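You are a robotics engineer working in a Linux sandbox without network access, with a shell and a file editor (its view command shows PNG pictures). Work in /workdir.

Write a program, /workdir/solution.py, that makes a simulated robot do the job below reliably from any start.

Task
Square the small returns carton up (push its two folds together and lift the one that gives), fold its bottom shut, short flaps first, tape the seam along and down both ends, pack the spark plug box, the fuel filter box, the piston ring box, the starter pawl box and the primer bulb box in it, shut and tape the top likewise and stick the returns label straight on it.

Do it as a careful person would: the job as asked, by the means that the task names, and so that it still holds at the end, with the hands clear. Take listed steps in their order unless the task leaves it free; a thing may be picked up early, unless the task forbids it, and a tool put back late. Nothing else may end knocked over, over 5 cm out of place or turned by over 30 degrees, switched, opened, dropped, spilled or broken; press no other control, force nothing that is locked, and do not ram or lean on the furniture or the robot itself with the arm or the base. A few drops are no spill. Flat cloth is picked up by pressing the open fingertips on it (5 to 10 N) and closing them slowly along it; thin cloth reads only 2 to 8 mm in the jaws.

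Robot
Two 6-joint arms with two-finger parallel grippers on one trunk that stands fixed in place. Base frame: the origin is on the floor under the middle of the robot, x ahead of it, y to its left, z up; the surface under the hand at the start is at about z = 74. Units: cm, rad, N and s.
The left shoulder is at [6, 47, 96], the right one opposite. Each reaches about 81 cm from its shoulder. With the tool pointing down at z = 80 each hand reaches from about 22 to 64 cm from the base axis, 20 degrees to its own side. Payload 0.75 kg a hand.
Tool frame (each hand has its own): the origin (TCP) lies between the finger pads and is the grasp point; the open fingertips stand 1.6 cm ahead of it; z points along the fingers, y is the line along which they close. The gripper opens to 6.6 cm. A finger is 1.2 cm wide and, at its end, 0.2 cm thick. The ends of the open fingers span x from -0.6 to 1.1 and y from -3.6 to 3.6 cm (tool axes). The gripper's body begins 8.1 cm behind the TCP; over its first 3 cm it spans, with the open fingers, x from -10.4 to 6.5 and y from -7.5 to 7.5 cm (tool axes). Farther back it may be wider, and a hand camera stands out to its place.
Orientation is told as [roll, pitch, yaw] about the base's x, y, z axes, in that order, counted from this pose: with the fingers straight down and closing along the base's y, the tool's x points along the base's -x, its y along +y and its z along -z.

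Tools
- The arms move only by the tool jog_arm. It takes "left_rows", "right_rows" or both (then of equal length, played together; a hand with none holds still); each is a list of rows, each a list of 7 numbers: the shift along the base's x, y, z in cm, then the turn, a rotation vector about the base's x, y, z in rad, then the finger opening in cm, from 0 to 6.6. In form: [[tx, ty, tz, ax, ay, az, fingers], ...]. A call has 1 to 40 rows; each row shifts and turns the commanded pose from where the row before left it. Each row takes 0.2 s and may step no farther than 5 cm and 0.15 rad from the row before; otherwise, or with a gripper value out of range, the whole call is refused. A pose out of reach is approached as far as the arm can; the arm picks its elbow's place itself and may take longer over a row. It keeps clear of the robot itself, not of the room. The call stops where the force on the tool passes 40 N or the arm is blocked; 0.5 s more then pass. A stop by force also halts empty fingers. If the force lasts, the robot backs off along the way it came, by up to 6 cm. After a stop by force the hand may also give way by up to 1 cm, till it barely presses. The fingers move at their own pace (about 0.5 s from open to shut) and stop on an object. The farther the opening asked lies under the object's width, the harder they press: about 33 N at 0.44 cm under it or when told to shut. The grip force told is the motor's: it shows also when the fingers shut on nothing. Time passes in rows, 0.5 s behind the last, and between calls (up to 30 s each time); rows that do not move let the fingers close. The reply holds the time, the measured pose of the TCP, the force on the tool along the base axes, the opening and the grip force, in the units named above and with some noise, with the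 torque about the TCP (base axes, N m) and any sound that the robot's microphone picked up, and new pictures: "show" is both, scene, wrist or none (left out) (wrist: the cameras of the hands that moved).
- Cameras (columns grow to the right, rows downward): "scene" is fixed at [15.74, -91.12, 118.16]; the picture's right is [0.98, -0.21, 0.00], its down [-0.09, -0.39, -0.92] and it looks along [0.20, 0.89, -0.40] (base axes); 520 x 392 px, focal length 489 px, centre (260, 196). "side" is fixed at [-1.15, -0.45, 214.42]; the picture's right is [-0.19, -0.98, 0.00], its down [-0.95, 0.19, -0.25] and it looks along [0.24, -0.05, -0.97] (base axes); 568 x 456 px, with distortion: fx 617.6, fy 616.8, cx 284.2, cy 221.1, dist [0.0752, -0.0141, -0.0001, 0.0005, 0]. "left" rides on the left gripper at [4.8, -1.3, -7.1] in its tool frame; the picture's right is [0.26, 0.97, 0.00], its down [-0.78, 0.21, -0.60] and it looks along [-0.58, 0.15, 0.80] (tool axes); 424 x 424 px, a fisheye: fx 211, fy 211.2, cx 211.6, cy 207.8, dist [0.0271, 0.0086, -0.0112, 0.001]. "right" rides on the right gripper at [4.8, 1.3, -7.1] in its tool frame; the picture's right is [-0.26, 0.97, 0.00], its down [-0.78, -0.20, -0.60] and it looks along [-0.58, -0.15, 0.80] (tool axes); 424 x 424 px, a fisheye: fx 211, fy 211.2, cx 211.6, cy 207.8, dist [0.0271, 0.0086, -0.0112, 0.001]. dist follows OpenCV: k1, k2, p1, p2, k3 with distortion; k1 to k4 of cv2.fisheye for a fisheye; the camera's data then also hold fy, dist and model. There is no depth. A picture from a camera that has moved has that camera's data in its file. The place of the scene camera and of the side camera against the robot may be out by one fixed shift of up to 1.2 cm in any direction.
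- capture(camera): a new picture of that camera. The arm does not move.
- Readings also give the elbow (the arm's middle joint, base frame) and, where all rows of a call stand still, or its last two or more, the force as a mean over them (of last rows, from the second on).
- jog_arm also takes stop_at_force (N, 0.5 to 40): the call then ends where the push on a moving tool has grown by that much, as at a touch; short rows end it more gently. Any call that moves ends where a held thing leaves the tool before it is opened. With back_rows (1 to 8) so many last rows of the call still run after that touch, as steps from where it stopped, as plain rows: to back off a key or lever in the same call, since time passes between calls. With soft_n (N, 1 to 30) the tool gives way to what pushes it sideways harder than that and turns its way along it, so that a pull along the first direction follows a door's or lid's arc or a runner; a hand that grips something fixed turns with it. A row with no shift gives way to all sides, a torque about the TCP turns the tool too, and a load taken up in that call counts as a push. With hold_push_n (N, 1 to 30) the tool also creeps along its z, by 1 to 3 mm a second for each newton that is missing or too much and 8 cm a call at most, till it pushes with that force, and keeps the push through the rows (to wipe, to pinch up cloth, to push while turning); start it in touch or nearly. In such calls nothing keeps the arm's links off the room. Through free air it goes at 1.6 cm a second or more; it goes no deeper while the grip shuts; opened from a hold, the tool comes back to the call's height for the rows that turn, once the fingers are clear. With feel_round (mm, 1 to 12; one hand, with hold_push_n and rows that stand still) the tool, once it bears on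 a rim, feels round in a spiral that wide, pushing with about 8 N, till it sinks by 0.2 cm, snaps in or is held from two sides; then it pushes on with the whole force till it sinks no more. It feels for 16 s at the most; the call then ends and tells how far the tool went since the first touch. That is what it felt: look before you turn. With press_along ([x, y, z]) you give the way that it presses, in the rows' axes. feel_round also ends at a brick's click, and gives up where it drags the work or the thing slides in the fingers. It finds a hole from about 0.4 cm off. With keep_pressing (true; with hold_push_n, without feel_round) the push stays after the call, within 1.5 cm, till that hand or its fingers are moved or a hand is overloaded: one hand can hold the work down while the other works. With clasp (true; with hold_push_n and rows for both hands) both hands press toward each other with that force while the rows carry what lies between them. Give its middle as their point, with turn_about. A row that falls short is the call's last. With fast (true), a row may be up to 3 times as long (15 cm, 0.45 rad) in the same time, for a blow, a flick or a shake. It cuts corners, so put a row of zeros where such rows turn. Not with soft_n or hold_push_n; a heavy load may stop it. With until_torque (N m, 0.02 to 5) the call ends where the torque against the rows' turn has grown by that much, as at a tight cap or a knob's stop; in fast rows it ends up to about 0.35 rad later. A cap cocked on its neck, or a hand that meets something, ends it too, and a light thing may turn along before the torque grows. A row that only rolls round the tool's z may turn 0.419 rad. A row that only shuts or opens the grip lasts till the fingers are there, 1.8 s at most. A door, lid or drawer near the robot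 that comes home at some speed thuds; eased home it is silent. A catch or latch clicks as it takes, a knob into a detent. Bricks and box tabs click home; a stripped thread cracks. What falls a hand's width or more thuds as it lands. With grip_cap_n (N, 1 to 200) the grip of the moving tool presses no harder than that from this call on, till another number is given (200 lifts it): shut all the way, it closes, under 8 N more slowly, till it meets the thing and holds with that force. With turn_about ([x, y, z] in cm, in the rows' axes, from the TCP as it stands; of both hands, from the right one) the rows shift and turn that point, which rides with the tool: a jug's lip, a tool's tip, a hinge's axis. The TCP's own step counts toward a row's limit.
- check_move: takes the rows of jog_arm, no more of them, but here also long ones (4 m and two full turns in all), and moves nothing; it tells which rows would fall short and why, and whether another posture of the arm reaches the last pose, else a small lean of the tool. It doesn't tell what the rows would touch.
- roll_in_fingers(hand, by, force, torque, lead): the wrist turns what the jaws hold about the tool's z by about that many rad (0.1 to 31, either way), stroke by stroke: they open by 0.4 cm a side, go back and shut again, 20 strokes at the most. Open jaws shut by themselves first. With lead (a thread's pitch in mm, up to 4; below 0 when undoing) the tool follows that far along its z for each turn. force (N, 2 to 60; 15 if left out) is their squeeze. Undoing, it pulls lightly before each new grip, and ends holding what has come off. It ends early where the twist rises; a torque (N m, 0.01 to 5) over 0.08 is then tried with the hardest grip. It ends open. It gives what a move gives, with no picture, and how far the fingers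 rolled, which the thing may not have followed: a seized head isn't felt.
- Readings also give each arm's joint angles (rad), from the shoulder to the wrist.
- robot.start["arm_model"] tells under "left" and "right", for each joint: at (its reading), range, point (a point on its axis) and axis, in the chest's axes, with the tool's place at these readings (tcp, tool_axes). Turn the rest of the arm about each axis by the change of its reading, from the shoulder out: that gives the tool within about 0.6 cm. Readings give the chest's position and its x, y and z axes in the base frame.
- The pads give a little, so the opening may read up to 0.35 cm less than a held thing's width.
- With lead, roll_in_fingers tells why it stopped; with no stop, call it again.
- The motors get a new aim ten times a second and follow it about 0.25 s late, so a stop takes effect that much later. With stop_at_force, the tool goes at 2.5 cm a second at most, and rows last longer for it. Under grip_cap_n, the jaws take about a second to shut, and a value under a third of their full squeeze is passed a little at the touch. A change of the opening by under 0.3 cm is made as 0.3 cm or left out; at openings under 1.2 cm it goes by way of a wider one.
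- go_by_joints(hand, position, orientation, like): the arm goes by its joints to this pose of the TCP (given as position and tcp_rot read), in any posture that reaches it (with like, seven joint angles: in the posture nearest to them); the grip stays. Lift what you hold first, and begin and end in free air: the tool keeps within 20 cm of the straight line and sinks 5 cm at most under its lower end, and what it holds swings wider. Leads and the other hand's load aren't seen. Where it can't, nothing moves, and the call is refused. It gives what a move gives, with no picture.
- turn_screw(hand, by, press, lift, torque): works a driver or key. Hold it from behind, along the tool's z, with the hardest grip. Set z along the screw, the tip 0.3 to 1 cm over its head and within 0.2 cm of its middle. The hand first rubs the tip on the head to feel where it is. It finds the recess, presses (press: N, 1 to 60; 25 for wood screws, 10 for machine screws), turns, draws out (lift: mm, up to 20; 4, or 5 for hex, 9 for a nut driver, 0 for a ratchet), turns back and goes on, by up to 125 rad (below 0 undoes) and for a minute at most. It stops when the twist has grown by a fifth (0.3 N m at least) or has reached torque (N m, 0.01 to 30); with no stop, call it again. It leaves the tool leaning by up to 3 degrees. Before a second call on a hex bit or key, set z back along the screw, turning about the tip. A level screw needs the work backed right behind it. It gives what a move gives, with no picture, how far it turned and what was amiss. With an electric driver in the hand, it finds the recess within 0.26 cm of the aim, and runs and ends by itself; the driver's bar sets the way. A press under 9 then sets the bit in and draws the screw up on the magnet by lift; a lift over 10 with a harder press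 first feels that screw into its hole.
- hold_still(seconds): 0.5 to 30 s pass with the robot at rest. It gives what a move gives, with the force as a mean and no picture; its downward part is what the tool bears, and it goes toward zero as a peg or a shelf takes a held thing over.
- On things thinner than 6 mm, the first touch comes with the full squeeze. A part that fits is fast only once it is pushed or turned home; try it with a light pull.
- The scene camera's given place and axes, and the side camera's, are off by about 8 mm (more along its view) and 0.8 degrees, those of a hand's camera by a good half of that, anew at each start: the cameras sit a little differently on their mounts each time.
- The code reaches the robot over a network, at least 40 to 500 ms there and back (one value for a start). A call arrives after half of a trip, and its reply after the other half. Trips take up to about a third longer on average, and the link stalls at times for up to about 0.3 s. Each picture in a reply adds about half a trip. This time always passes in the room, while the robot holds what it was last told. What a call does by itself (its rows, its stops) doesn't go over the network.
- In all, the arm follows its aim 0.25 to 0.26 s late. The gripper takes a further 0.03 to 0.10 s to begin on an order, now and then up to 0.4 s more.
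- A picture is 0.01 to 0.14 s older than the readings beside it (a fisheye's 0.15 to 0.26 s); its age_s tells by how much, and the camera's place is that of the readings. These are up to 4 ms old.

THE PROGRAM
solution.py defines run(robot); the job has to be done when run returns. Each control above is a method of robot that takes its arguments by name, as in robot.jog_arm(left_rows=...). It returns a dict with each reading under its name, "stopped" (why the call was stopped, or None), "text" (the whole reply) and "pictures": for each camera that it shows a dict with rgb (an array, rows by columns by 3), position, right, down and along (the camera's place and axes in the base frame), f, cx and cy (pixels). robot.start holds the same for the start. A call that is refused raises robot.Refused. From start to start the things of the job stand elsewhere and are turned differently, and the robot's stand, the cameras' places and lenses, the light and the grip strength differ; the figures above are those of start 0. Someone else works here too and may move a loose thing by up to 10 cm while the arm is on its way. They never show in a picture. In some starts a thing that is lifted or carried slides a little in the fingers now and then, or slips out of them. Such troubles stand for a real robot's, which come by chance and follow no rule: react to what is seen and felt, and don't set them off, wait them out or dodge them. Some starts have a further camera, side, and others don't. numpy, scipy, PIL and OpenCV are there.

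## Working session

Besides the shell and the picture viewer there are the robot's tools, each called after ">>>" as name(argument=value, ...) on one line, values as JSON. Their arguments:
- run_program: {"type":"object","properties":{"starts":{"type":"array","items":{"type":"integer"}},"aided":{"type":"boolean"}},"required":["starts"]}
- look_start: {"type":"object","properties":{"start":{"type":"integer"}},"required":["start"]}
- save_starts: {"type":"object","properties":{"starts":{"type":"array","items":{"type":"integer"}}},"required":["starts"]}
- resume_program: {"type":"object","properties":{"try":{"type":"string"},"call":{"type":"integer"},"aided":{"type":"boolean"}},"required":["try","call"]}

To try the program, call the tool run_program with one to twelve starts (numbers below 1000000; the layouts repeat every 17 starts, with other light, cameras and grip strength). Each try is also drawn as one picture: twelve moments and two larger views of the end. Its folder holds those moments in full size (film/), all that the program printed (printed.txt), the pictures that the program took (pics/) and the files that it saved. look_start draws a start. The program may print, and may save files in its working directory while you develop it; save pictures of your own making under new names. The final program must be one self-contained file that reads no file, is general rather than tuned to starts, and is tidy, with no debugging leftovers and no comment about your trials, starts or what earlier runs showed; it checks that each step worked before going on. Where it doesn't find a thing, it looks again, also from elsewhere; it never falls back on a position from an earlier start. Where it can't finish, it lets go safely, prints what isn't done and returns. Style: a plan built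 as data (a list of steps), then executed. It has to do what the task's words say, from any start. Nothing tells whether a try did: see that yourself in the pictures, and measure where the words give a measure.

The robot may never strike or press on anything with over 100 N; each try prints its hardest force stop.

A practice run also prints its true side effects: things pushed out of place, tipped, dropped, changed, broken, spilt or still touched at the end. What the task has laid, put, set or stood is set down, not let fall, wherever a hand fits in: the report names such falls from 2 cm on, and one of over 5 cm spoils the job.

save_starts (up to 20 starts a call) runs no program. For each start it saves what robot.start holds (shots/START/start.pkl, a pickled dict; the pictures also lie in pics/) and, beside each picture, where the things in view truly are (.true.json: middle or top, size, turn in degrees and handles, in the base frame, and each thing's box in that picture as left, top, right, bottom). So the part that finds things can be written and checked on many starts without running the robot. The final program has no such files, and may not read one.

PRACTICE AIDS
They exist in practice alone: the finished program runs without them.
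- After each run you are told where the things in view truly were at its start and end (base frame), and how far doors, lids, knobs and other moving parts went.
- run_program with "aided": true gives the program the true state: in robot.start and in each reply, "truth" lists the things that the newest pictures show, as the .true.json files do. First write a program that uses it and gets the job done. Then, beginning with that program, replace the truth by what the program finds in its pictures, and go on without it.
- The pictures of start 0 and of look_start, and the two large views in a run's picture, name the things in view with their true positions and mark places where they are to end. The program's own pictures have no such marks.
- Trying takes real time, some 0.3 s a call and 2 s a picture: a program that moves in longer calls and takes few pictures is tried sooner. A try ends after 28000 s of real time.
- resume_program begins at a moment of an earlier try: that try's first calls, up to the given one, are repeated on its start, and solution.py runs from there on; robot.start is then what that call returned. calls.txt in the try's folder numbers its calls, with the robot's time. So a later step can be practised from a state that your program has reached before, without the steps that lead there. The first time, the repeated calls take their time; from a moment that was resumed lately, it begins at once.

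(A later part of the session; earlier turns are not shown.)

```bash
cd /workdir && sed -n '/^def run/,$p' dev/aid.py | cut -c1-220; cat dev/drop.py | cut -c1-200; ls state | wc -l; grep -n "^== " runs/071_start76/log.txt; sed -n '/^def at_rest/,/^$/p' src/d2_fit.py; grep -n "^RESTS" -A3 src/*.py | cut -c1-200
```

```text
def run(robot):
    Log.last = robot.start; done = -1; job = Job(robot)
    if robot.start['time'] > 0.5:
        fs = sorted(glob.glob('/workdir/state/*.pkl'), key=lambda f: (f.split('/')[-1][9:-4] != key(robot.start)[9:], abs(float(f.split('/')[-1][:8]) - robot.start['time']), -os.path.getmtime(f)))
        state, name, Log.calls, Log.shift = pickle.load(open(fs[0], 'rb'))
        print('resumed after', name, fs[0].split('/')[-1] == key(robot.start) + '.pkl')
        thaw(job, state); job.homes = job.homes or {**job.eyes.places, 'tape gun': job.gun_home}; done = SHORT_NAMES.index({'spark plug box': 'spark'}.get(name, name))
    Log.hands = job.hands; Log.job = job; Log.sent0 = {h: job.hands[h].sent for h in HANDS}; out = []
    for name, step in list(zip(SHORT_NAMES, PLAN))[done + 1:]:
        Log.step, Log.notes = name, []
        try:
            if not execute(job, *step[:2], guarded(step[2]), *step[3:]):
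                out.append('\nGAVE UP %s #%d: %s' % (name, Log.calls, '; '.join(Log.notes)[-NOTE_LENGTH:])); let_go(job); break
        except Exception as e:
            log(traceback.format_exc()); out.append('\nCRASHED %s #%d: %r %s' % (name, Log.calls, e, '; '.join(Log.notes)[-NOTE_LENGTH:])); break
        if name == 'ready' and not MOCK: after_ready(job)
        if MOCK: Log.notes += ['%s%.1f' % kv for kv in Log.near.items() if kv[1] < 1.5]; Log.near = {}
        else:
            job.hands.call('hold_still', seconds=0.5)
            pickle.dump((pack(job), name, Log.calls, Log.shift), open('/workdir/state/%s.pkl' % key(Log.last), 'wb'))
        log('== %s: call %d t%.0f' % (name, Log.calls, Log.last['time']))
        if Log.notes: out.append('%s[%s]' % (name[:7], '; '.join(Log.notes)[:NOTE_LENGTH]))
        if name == STOP: break
    print(' '.join(out), 'END %s #%d t%.0f' % (name, Log.calls, Log.last['time']))
    if not MOCK: pickle.dump((Log.views, Log.looks, Log.shift), open('views.pkl', 'wb'))
_best_grasp = best_grasp
def best_grasp(job, name, *a):
    t = time.process_time(); r = _best_grasp(job, name, *a); log('   grasp', r, '%.1fs' % (time.process_time() - t))
    if MOCK and (r.turn % 90 or r.tilt != 24 or r.roll or r.bent) or r.room < 0.5 or len(a[0]) > 3: note('grasp %.1f' % r.room, *r[2:5], 'B' * r.bent)
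    return r
def true_rest(T):
    t = T.get('red tape gun')
    if not t or 'handles' not in t: return None
    out = []; c = np.array(t['centre'], float)
    for roll in range(0, 360, 45):
        G = true_gun(T, fallen(at_rest((0, 0, t['yaw']), roll))[1])[1]; e = Rotation.from_matrix(G).as_euler('ZYX', degrees=True); m = c + Log.shift + G @ ROLL
        out.append((norm(c + G @ vec(-9.34, -1.7, 0) - t['handles'][0]) + abs(math.degrees(math.acos(np.clip(G[2, 2], -1, 1))) - t['tilt']) / 10, roll, vec(m[0], m[1], e[0], m[2], -e[1], e[2])))
    return min(out)[2]
def gun_off(x, t): return vec(*(x - t)[:2], *wrap((x - t)[2:]))
_find = Eyes.find
def find(self, name, views=()):
    if name != 'fallen gun': return _find(self, name, views)
    ns = list(Log.views)[-4:]; T = {}; err = x = None
    for n in ns: T.update(Log.views[n]['truth'])
    t = true_rest(T); t0 = time.process_time()
    try:
        if TRUE_GUN and t is not None:
            if self.spot(name, views): x = self.places[name]
        else: _find(self, name, views); x = self.places[name]
    except Failed as e: err = e
    Log.looks.append(dict(kind='fallen', step=Log.step, views=ns, found=x, true=t, raw=T.get('red tape gun'), places=dict(self.places)))
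    log('   FALLEN', x, 'true', t, '%.0fs' % (time.process_time() - t0), T.get('red tape gun'))
    ok = t is not None and x is not None and np.abs(gun_off(x, t) / (1.2, 1.2, 7, 1, 8, 12)).max() < 1
    Log.notes.append('unseen' if t is None else ','.join('%.0f' % v for v in t) + 'X' * (not ok))
    if TRUE_GUN and t is not None and not ok: self.places[name] = t; err = None
    if err: raise err
Eyes.find = find
_gun_grip = gun_grip
def gun_grip(job, poses, edge):
    t = time.process_time(); r = _gun_grip(job, poses, edge); log('   grip', edge, r and (r[0], 'of', len(poses), r[1][0], r[1][1][:, 2], r[2]), '%.1fs' % (time.process_time() - t)); return r
def drop_test(job):
    H, rng = job.hands, np.random.default_rng(int(abs(job.eyes.mat[0] * 1000)) % 1000 + SEED)
    for phase in list(rng.permutation(['rear', 'reared', 'aloft', 'show', 'wall', 'top', 'between']))[:DROPS]:
        take_gun(job); home = job.taken.place; roller = Roller(job); end = SEAM_END
        if phase in ('wall', 'top'): hold_seam(job)
        if phase == 'rear': H.move(right=[rearing(job, home, s) for s in np.linspace(1, rng.uniform(0.3, 0.8), 5)], step=1.5, turn=0.06)
        if phase in ('aloft', 'between', 'show', 'wall', 'top'):
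            H['right'].load = GUN_MASS, job.held[0] * 0.45; H.move(right=gun_aloft(job, home), step=2, turn=0.06)
        if phase == 'between': H.move(right=between(H['right'].aim, roller.pose(-end - 5, 6, -15), 0.5), step=2.5, turn=0.08)
        if phase in ('show', 'wall', 'top'): H.move(right=roller.pose(-end - 5, 6, -15), step=2, turn=0.06)
        if phase == 'wall': H.move(right=roller.pose(-end - 4, -2, -50), step=2, turn=0.06)
        if phase == 'top': H.move(right=roller.pose(rng.uniform(-10, 2), 3, -7), step=2, turn=0.06)
        log('-- DROP', phase, Log.calls); Log.notes.append('|| ' + phase)
        job.release(3.0); H.call('hold_still', seconds=1.5)
        for k in range(3):
            try:
                stand_back(job); recover_gun(job); job.park('right'); job.look(); turn_carton(job, SEAM); break
            except Failed as e: note('F', str(e)[:40])
        else: raise Failed('not recovered')
        log('-- RECOVERED', Log.calls)
PLAN[7] = ('drop', 1, drop_test)
SEED, DROPS = 0, 3
NOTE_LENGTH = 1200
1219
43:== ready: call 32 t67
74:== open: call 55 t102
86:== stand: call 63 t121
101:== square: call 74 t176
132:== short1: call 98 t276
147:== swing1: call 109 t294
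164:== long1: call 122 t343
def at_rest(place, roll):
    """That x for a gun that rests on the table at a place, rolled so far: flat, overturned or on an edge."""
    height, pitch = (np.interp(roll, (0, 90, 180, 270), values, period=360) for values in ((3.05, 5.9, 2.6, 5.42), (0, 6.8, 0, 20.6)))
    return vec(*place[:3], TABLE + height, pitch, roll)
```

```bash
cd /workdir && ls && wc -l src/*.py && diff -r src src_071 | head -80; cat mk.sh
```

```text
__pycache__
dev
dry.sh
mk.sh
mock.py
mont.py
pics
runs
shots
sol_072.py
solution.py
src
src_061
src_063
src_068
src_071
start0
state
t1.py
t10.py
t11.py
t12.py
t13.py
t14.py
t15.py
t16.py
t17.py
t18.py
t2.py
t20.py
t21.py
t22.py
t23.py
t24.py
t25.py
t26.py
t27.py
t28.py
t3.py
t30.py
t31.py
t4.py
t5.py
t6.py
t7.py
t8.py
t9.py
tools_sheet.py
v1.py
v2.py
v3.py
v4.py
v5.py
v6.py
v7.py
v8.py
view
zoom.py
   154 src/a_geometry.py
   394 src/b_arms.py
    89 src/c_carton.py
   175 src/d1_camera.py
   293 src/d2_fit.py
   160 src/d3_eyes.py
   946 src/e_steps.py
    83 src/f_plan.py
  2294 total
diff -r src/e_steps.py src_071/e_steps.py
644,648d643
<     def flattest(self, h):
<         """The lean at the far wall: as near level as the roll's room above the mat allows, since a slanted gun prises the jaws open."""
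<         room = lambda lean: self.top[2] + h + (gun_axes(self.seam, lean) @ (ROLL - ROLLER))[2] - ROLL_RADIUS - MAT
<         return next((lean for lean in range(-72, -55) if room(lean) > 0.85), -55)
< 
668c663
<         aim, bend, depth, before = face, 0, 0, self.hands['right'].opening
---
>         aim, bend, depth = face, 0, 0
674c669
<             if self.hands.heard('rip') or self.hands['right'].opening > before + 0.06:
---
>             if self.hands.heard('rip') or self.hands['right'].opening > self.snug + 0.04:
684c679
<     H.settle(right=roller.pose(-end - 4, -3.6, roller.flattest(-4.4)), step=1.5, turn=0.06, tolerance=0.3)
---
>     H.settle(right=roller.pose(-end - 4, -3.6, -57), step=1.5, turn=0.06, tolerance=0.3)
687,690c682,684
<         lean = roller.flattest(h)
<         roller.go((-end - r - 0.8, h + 0.6, lean))
<         s, h = roller.press(vec(-end - r, h), vec(1, 0), lean, (1.0, 1.3, 1.6, 1.9), vec(0, -0.1))
<         roller.go((-end - r - 0.8, h, lean))
---
>         roller.go((-end - r - 0.8, h + 0.6, -57))
>         s, h = roller.press(vec(-end - r, h), vec(1, 0), -57, (1.1, 1.4, 1.7, 2.0), vec(0, -0.1))
>         roller.go((-end - r - 0.8, h, -57))
#!/bin/bash
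# ./mk.sh STOP [TRACE] [TRUE_GUN] [extra files]: the practice build
stop=$1; trace=${2:-0}; gun=${3:-0}; shift 3
cat src/[a-f]*.py "$@" dev/aid.py > solution.py
echo "STOP, TRACE, TRUE_GUN = '$stop', $trace, $gun" >> solution.py
```

```bash
cd /workdir && sed -n 1,330p src/e_steps.py
```

```text
# ---------------------------------------------------------------- squaring the carton up

STANDING = MAT + HINGE['long'] + FLAP  # the height of the carton's middle when it stands on its open flaps
UPRIGHT = MAT + RIM  # and when it stands on its shut bottom
SEAM = 122  # the way that the seam runs while both hands and the tape gun work on it
UPSIDE_DOWN = np.column_stack([EY, EX, -EZ])


Taken = collections.namedtuple('Taken', 'name hand width place pose bent')  # a thing in a hand, and where and how it was taken


class Job:
    """What the robot knows."""

    def __init__(self, robot):
        self.hands = Hands(robot, self.obstacles)
        self.eyes = Eyes(self.hands)
        self.carton = None
        self.homes = {}
        self.gun_tilt = 0
        self.held = None
        self.taken = None

    @property
    def spot(self):
        """Where on the mat the carton is worked on: clear of the board behind it, and within reach."""
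        x = self.eyes.mat[0]
        return vec(x - np.interp(x, (36, 48), (0.5, 5.5)), 2.5, 0)

    def obstacles(self, but=()):
        return self.eyes.obstacles(but) + (list(self.carton.panels().values()) if self.carton else [])

    def look(self, *walls):
        """Finds the standing carton anew, and the angles of these walls' upper flaps."""
        self.carton = self.eyes.carton(self.carton, [(wall, self.carton.up) for wall in walls])
        return self.carton

    def parked(self, hand):
        """The hand stands back from the carton, with its camera on it."""
        z = leaning(heading(62 * SIDE[hand]), 45)
        return self.spot + 84 * EZ - 31 * z, tool(z, x=-EZ), OPEN

    def park(self, *hands):
        self.hands.swing(**{hand: self.parked(hand) for hand in hands or HANDS})

    def reach_for(self, name, hand, bent, poses):
        """Swings a hand to the first of the poses() at a thing and moves it on through the others, looking from each.
        Tells whether the thing lay still."""
        self.hands.swing(**{hand: poses()[0]}, bent=bent)
        for k in range(1, len(poses())):
            if not self.eyes.still_there(name, hand):
                return False
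            self.hands.settle(**{hand: poses()[k]})
        return self.eyes.still_there(name, hand)

    def take(self, name, hand, *widths):
        """Shuts a hand on a thing, one of whose widths must then be felt."""
        arm = self.hands[hand]
        before = arm.grip
        self.hands.move(**{hand: (None, None, 0)}, wait=4)
        width = min(widths, key=lambda width: abs(width - arm.opening))
        self.taken = Taken(name, hand, width, self.eyes.places.pop(name), arm.aim, arm.q[4] < 0)
        if not self.holds():
            self.release(before, self.taken.place)
            raise Failed('the jaws do not shut on the %s' % name)

    def holds(self):
        return -0.5 < self.hands[self.taken.hand].opening - self.taken.width < 0.5

    def release(self, opening, place=None):
        """Opens the hand that has taken a thing, which then lies at this place on the table, if at any."""
        arm, name, self.taken = self.hands[self.taken.hand], self.taken.name, None
        arm.load, arm.cargo = EMPTY, np.zeros((0, 3))
        if place is not None:
            self.eyes.places[name] = place
        self.hands.move(**{arm.hand: (None, None, min(OPEN, opening))}, wait=3)


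def get_ready(job):
    views = job.eyes.calibrate()
    for name in ('flat carton', 'tape gun', 'label', *BOXES):
        job.eyes.find(name, views[-16 if name == 'flat carton' else -4:])
    job.homes = dict(job.eyes.places)


def on_short_wall(c, hand, along_wall, lean, press):
    """Open fingertips on a short wall, so far from its front edge, with the tool leaning toward its back edge."""
    middle, out, along, _ = c.wall(hand)
    x = out * sind(lean) - along * cosd(lean)
    return middle + out * (BOARD - press) + along * (along_wall - SHORT / 2) + 0.6 * x, tool(-out * cosd(lean) - along * sind(lean), x=x), OPEN


def askew(c, leans=(4, 4), press=0.3):
    """The hold in which the two hands work the walls against each other."""
    return {'left': on_short_wall(c, 'left', 3.5, leans[0], press), 'right': on_short_wall(c, 'right', 12.5, leans[1], press)}


class Opening:
    """The hands' poses while the flat carton is pushed against the left fingertips, opened to an angle and shifted inward."""

    def __init__(self, place, higher=0.0):
        c = flat_carton(place)
        self.axes, self.higher, self.fold = c.R, higher, vec(*(c.p + ((LONG + SHORT) / 2 + 0.6) * c.seam)[:2], MAT)

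    def carton(self, angle, shift=0):
        n = self.axes[:, 0]
        return Carton(self.fold - n * (shift + LONG / 2) + BOARD * EZ + SHORT / 2 * (EZ * sind(angle) - n * cosd(angle)), self.axes, angle)

    def at_folds(self, angle, radius, lift=0.0):
        n = self.axes[:, 0]
        left = tool(leaning(-n, np.interp(angle, (15, 50), (24, 35))), x=n)
        right = tool(leaning(n, np.interp(angle, (2, 30, 50), (35, 45, 60))), x=-n)
        wall, out = EZ * sind(angle) - n * cosd(angle), -n * sind(angle) - EZ * cosd(angle)
        edge = self.fold - LONG * n + BOARD * EZ + radius * wall + np.interp(angle, (20, 50), (-self.higher, BOARD)) * out
        return {'left': (self.fold + n * 0.6 * (left[:, 0] @ n) + EZ * (lift - 0.15 - 0.6 * left[2, 0]), left, OPEN),
                'right': (edge + 0.6 * right[:, 0] + EZ * lift, right, OPEN)}

    def on_walls(self, angle, shift, left_at, right_at, left_tilt, right_tilt, press=0.2):
        c = self.carton(angle, shift)
        return {'left': on_short_wall(c, 'left', left_at, angle - left_tilt, press),
                'right': on_short_wall(c, 'right', right_at, 180 - angle - right_tilt, press)}

    def on_right_wall(self, angle, radii):
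        middle, _, along, _ = self.carton(angle).wall('right')
        return np.array([middle + (radius - SHORT / 2) * along + aside * self.axes[:, 2] for radius in radii for aside in (-7, -4, 0, 4, 7)])

    def lifting(self):
        return [self.at_folds(*row) for row in ((2, 14.2), (8, 14.1), (15, 14.0), (25, 13.9), (40, 14.0), (50, 14.3))]

    def raising(self):
        return [self.on_walls(*row) for row in ((50, 0, 1, 14.8, 38, 60), (50, 0.5, 3.5, 14.8, 42, 62), (58, 3, 3.5, 14.8, 46, 66), (68, 5.5, 3.5, 14.8, 50, 72),
                                                (80, 7.5, 3.5, 14.8, 55, 85), (90, 8.5, 3.5, 12.5, 60, 85), (100, 8.5, 3.5, 12.5, 64, 76, 0.3))]

    def room(self, solids):
        poses = [self.at_folds(2, 16.6)] + self.lifting() + self.raising()
        points = np.vstack([p + hand_points(grip) @ R.T for pose in poses for p, R, grip in pose.values()])
        return min(solid.distance(points).min() for solid in solids)


def slide_carton(job):
    """Both hands press on the flat carton and slide it to a place on the mat where they have room beside its folds."""
    H, eyes = job.hands, job.eyes
    middle, solids = vec(max(job.spot[0], eyes.mat[0] - 3), eyes.mat[1] - 1.5, 0), eyes.solids(but=['flat carton'])
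    merit = lambda place: min(Opening(place).room(solids), 1.5) - 0.12 * norm((place - middle)[:2])
    goal = max((middle + (x, y, 0) for x in (-1.5, 0, 1.5, 3) for y in range(-3, 5)), key=merit)

    def on_top(place, height):
        p, n = vec(*place[:2], MAT + 1 + height), heading(place[2] + 90)
        return {hand: (p - SIDE[hand] * 11 * n, tool(leaning(SIDE[hand] * n, 25), x=-SIDE[hand] * n), OPEN) for hand in HANDS}

    for attempt in range(5):
        job.park()
        eyes.still_there('flat carton')
        place = eyes.places['flat carton']
        if norm((place - goal)[:2]) < 3 and abs(place[2]) < 4 + attempt and merit(place) > merit(goal) - 0.4 - 0.3 * attempt:
            return
        H.swing(**on_top(place, 8))
        H.move(**on_top(place, 1))
        H.move(**on_top(place, -0.5 - 0.2 * attempt), step=0.6, wait=2)
        H.move(**on_top(goal, -0.5 - 0.2 * attempt), step=0.7, turn=0.03, wait=1)
        H.move(**on_top(goal, 8))
        eyes.places['flat carton'] = goal
    raise Failed('the flat carton does not slide')


def push_folds(job):
    """The left fingertips stop one fold while the right ones push and lift the other, till the carton lies open."""
    H, eyes, higher = job.hands, job.eyes, 0.0
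    for _ in range(8):
        slide_carton(job)
        opening = Opening(eyes.places['flat carton'], higher)
        H.swing(**opening.at_folds(2, 16.6, 6))
        if not eyes.still_there('flat carton'):
            continue
        H.settle(**opening.at_folds(2, 16.6, 1.4))
        H.move(**opening.at_folds(2, 16.6), step=0.5)
        H.follow(opening.lifting()[:1], step=0.4, wait=1)
        snagged = H['right'].force[2] > 10
        H.follow(opening.lifting()[1:5], step=0.8, wait=1)
        wall, beneath = eyes.redness('right', opening.on_right_wall(40, (3, 4, 5, 6)), opening.on_right_wall(0, (7, 9, 11)))
        if wall > beneath + 0.27:
            break
        higher += 0.15 if snagged or beneath < -0.2 else -0.12  # the fingertips caught on the mat or went under the fold, or else over it
        H.follow(opening.lifting()[3::-1] + [opening.at_folds(2, 17), opening.at_folds(2, 17, 6)], step=0.8)
    else:
        raise Failed('the flat carton does not open')
    del eyes.places['flat carton']
    job.carton = opening.carton(100, 8.5)
    H.follow(opening.lifting()[5:] + opening.raising(), step=0.8, wait=1)


def standing(middle, angle, tip=90):
    """The carton with its short walls facing the two hands, tipped so far from lying to standing bottom up."""
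    return Carton(middle, rot(EY, tip - 90) @ rot(EZ, 90 - angle) @ UPSIDE_DOWN, angle)


def stand_up(job):
    """Lifts the open carton between the hands and stands it on its top flaps."""
    H, c = job.hands, job.carton
    spot = job.spot + (STANDING + 0.1) * EZ
    high = spot + 5 * EZ
    H.follow([askew(Carton(c.p + 3 * EZ, c.R, 100), (36, 4)), askew(standing(high, 100, 0))], step=1.0, turn=0.06, wait=1)
    H.follow([askew(standing(high, 100, tip)) for tip in range(15, 91, 15)] + [askew(standing(spot, 100))], step=1.0, turn=0.08, wait=1)
    job.carton = standing(spot, 70)
    H.move(**askew(standing(spot, 100), press=-5), step=0.8)
    H.shift(**{hand: -3 * SIDE[hand] * EY + 16 * EZ for hand in HANDS})
    job.park()
    job.look()


def astride_folds(c, off):
    """The open fingers astride the two upright folds, with one fingertip on each of a fold's walls."""
    poses, width = {}, 5.2
    for hand in HANDS:
        middle, out, short, _ = c.wall(hand)
        long, short = SIDE[hand] * c.seam, -SIDE[hand] * short
        fold = middle - short * SHORT / 2 - (long + short) * BOARD / sind(c.angle)
        most = azimuth(shoulder(hand) - fold) - 7 if hand == 'left' else 133
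        way = SIDE[hand] * heading(np.clip(azimuth(c.seam) + c.angle / 2 + np.interp(c.angle, (60, 135), (0, -9)), 100, most))
        R = tool(leaning(way, 72), x=EZ)
        a, b = np.linalg.lstsq(np.column_stack([long, -short]), R[:, 1] * (width + 0.1), rcond=None)[0]
        poses[hand] = *within_reach(hand, fold + (abs(a) * long + abs(b) * short) / 2 - (off + 0.2) * way + 2.0 * EZ, R), width
    return poses


def square_up(job):
    """Pushes the two folds together well past square and holds them, so that the carton springs back to square."""
    H, spot = job.hands, job.spot + STANDING * EZ

    def skewed(angle, share=1.0):
        seam = 106 - azimuth(vec(LONG + SHORT * cosd(angle), SHORT * sind(angle), 0))
        seam = azimuth(c.seam) + (seam - azimuth(c.seam)) * share
        return Carton(c.p + (spot - c.p) * share, rot(EZ, seam - 90) @ UPSIDE_DOWN, angle)

    for press in (0.4, 0.8, 1.2):
        c = job.carton
        H.swing(**{hand: (*within_reach(hand, p + 3 * EZ - 4 * SIDE[hand] * EY, R), grip) for hand, (p, R, grip) in astride_folds(c, 5).items()})
        H.settle(**astride_folds(c, 5), tolerance=0.4)
        H.move(**astride_folds(c, 0), step=1.2)
        H.follow([astride_folds(skewed(c.angle + (135 - c.angle) * t, min(1, 1.6 * t)), -press) for t in np.linspace(0.1, 1, 10)], step=0.8, wait=1)
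        H.call('hold_still', seconds=30)
        H.follow([astride_folds(skewed(angle), 0) for angle in (125, 115, 105, 95, 88)] + [astride_folds(skewed(88), 5)], step=0.8)
        H.shift(**{hand: 5 * EZ - 5 * SIDE[hand] * EY - 2 * EX for hand in HANDS})
        job.park()
        job.carton = skewed(95)
        if job.look().angle > 84:
            return
    raise Failed('the carton does not stay square')


# ---------------------------------------------------------------- carrying the carton

def posed(c, middle, turn=0.0, roll=0.0):
    """The carton moved to this middle, turned so far on the spot and rolled so far about the base's y."""
    moved = copy.deepcopy(c)
    moved.p, moved.R = middle, rot(EY, roll) @ rot(EZ, turn) @ c.R
    return moved


def by_walls(c, walls, press):
    """Shut fingertips on the middles of two opposite walls."""
    poses = {}
    for hand, wall in zip(HANDS, walls):
        middle, out, _, _ = c.wall(wall)
        way = SIDE[hand] * heading(90 + 0.28 * wrap(azimuth(out) - 90, 180))
        R = tool(leaning(way, 55), x=-EZ)
        poses[hand] = *within_reach(hand, middle + out * (BOARD - press + 0.6 * abs(R[:, 0] @ out) + 0.2 * abs(R[:, 1] @ out)) + 2.5 * EZ, R), 0
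    return poses


def turn_carton(job, seam, half_round=False):
    """Slides the carton round between two fingertips, a quarter turn at a time, till it stands on its spot with its seam this way."""
    H = job.hands
    left = wrap(seam - azimuth(job.carton.seam), 180) - 180 * half_round
    for attempt in range(7):
        c = job.carton
        if abs(left) < 3 + attempt and norm((c.p - job.spot)[:2]) < 1.5 + 0.3 * attempt:
            job.carton = c.facing(seam)
            return
        options = []
        for pair in (('left', 'right'), ('front', 'back')):
            walls = sorted(pair, key=lambda wall: -c.wall(wall)[1][1])
            line = azimuth(c.wall(walls[0])[1])
            turn = np.clip(line + left, 38, 138) - line
            options.append((abs(left - turn) + 0.1 * abs(line - 90) + 1000 * (not 34 < line < 142), turn, walls))
        _, turn, walls = min(options)
        goal = job.spot + c.p[2] * EZ
        path = [posed(c, c.p + (goal - c.p) * t + 0.2 * EZ, turn * t) for t in np.linspace(0, 1, 10)]
        end = posed(c, goal, turn)
        H.swing(**{hand: (*within_reach(hand, p + 9 * EZ, R), 0) for hand, (p, R, _) in by_walls(c, walls, -4).items()})
        H.settle(**by_walls(c, walls, -2))
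        H.move(**by_walls(c, walls, 0.5), step=0.6, wait=1)
        H.follow([by_walls(k, walls, 0.5) for k in path + [end]], step=1.0, wait=1)
        H.move(**by_walls(end, walls, -3), step=0.8)
        H.move(**{hand: within_reach(hand, p + 9 * EZ, R) for hand, (p, R, _) in by_walls(end, walls, -4).items()})
        job.park()
        job.carton = end
        left -= turn + wrap(azimuth(job.look().seam) - azimuth(c.seam) - turn)
    raise Failed('the carton does not turn')


def clasp(c, press, pitch=0.0):
    """Fingertips one above the other on each short wall, the tools square to them but pitched down so far."""
    poses = {}
    for hand in HANDS:
        middle, out, along, _ = c.wall(hand)
        R = rot(np.cross(out, EZ), pitch) @ tool(-out, x=-along)
        poses[hand] = middle + out * (BOARD - press + 1.75 * sind(pitch)) + 2.0 * c.R[:, 2], R, 3.5
    return poses


def turn_over(job):
    """Lifts the carton, rolls it over about its seam and sets it down on its taped bottom."""
    if job.carton.up > 0:
        return
    turn_carton(job, 90)
    H, c = job.hands, job.carton
    turn, high = 90 - azimuth(c.seam), job.spot + (STANDING + 4.5) * EZ
    H.swing(**{hand: (p + 12 * EZ, R, grip) for hand, (p, R, grip) in clasp(c, -5, 12).items()})
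    H.settle(**clasp(c, -2.5, 12))
    H.move(**clasp(c, 0.7, 12), step=0.6, wait=1)
    path = [posed(c, c.p + 2 * EZ)] + [posed(c, high, turn, roll) for roll in range(0, 181, 15)] + [posed(c, job.spot + (UPRIGHT + 5) * EZ, turn, 180)]
    down = posed(c, job.spot + (UPRIGHT - 0.1) * EZ, turn, 180)
    H.follow([clasp(k, 0.7) for k in path] + [clasp(posed(down, down.p + 2 * EZ), 0.7, 18), clasp(down, 0.7, 26)], step=1.0, turn=0.07, wait=1)
    job.carton = down
    H.move(**clasp(down, -3, 26), step=0.7)
    H.shift(**{hand: -3 * SIDE[hand] * EY + 16 * EZ for hand in HANDS})
    job.park()
    unturned = posed(job.look(), job.carton.p + (STANDING - UPRIGHT) * EZ)
    unturned.R = rot(unturned.seam, 180) @ unturned.R
```

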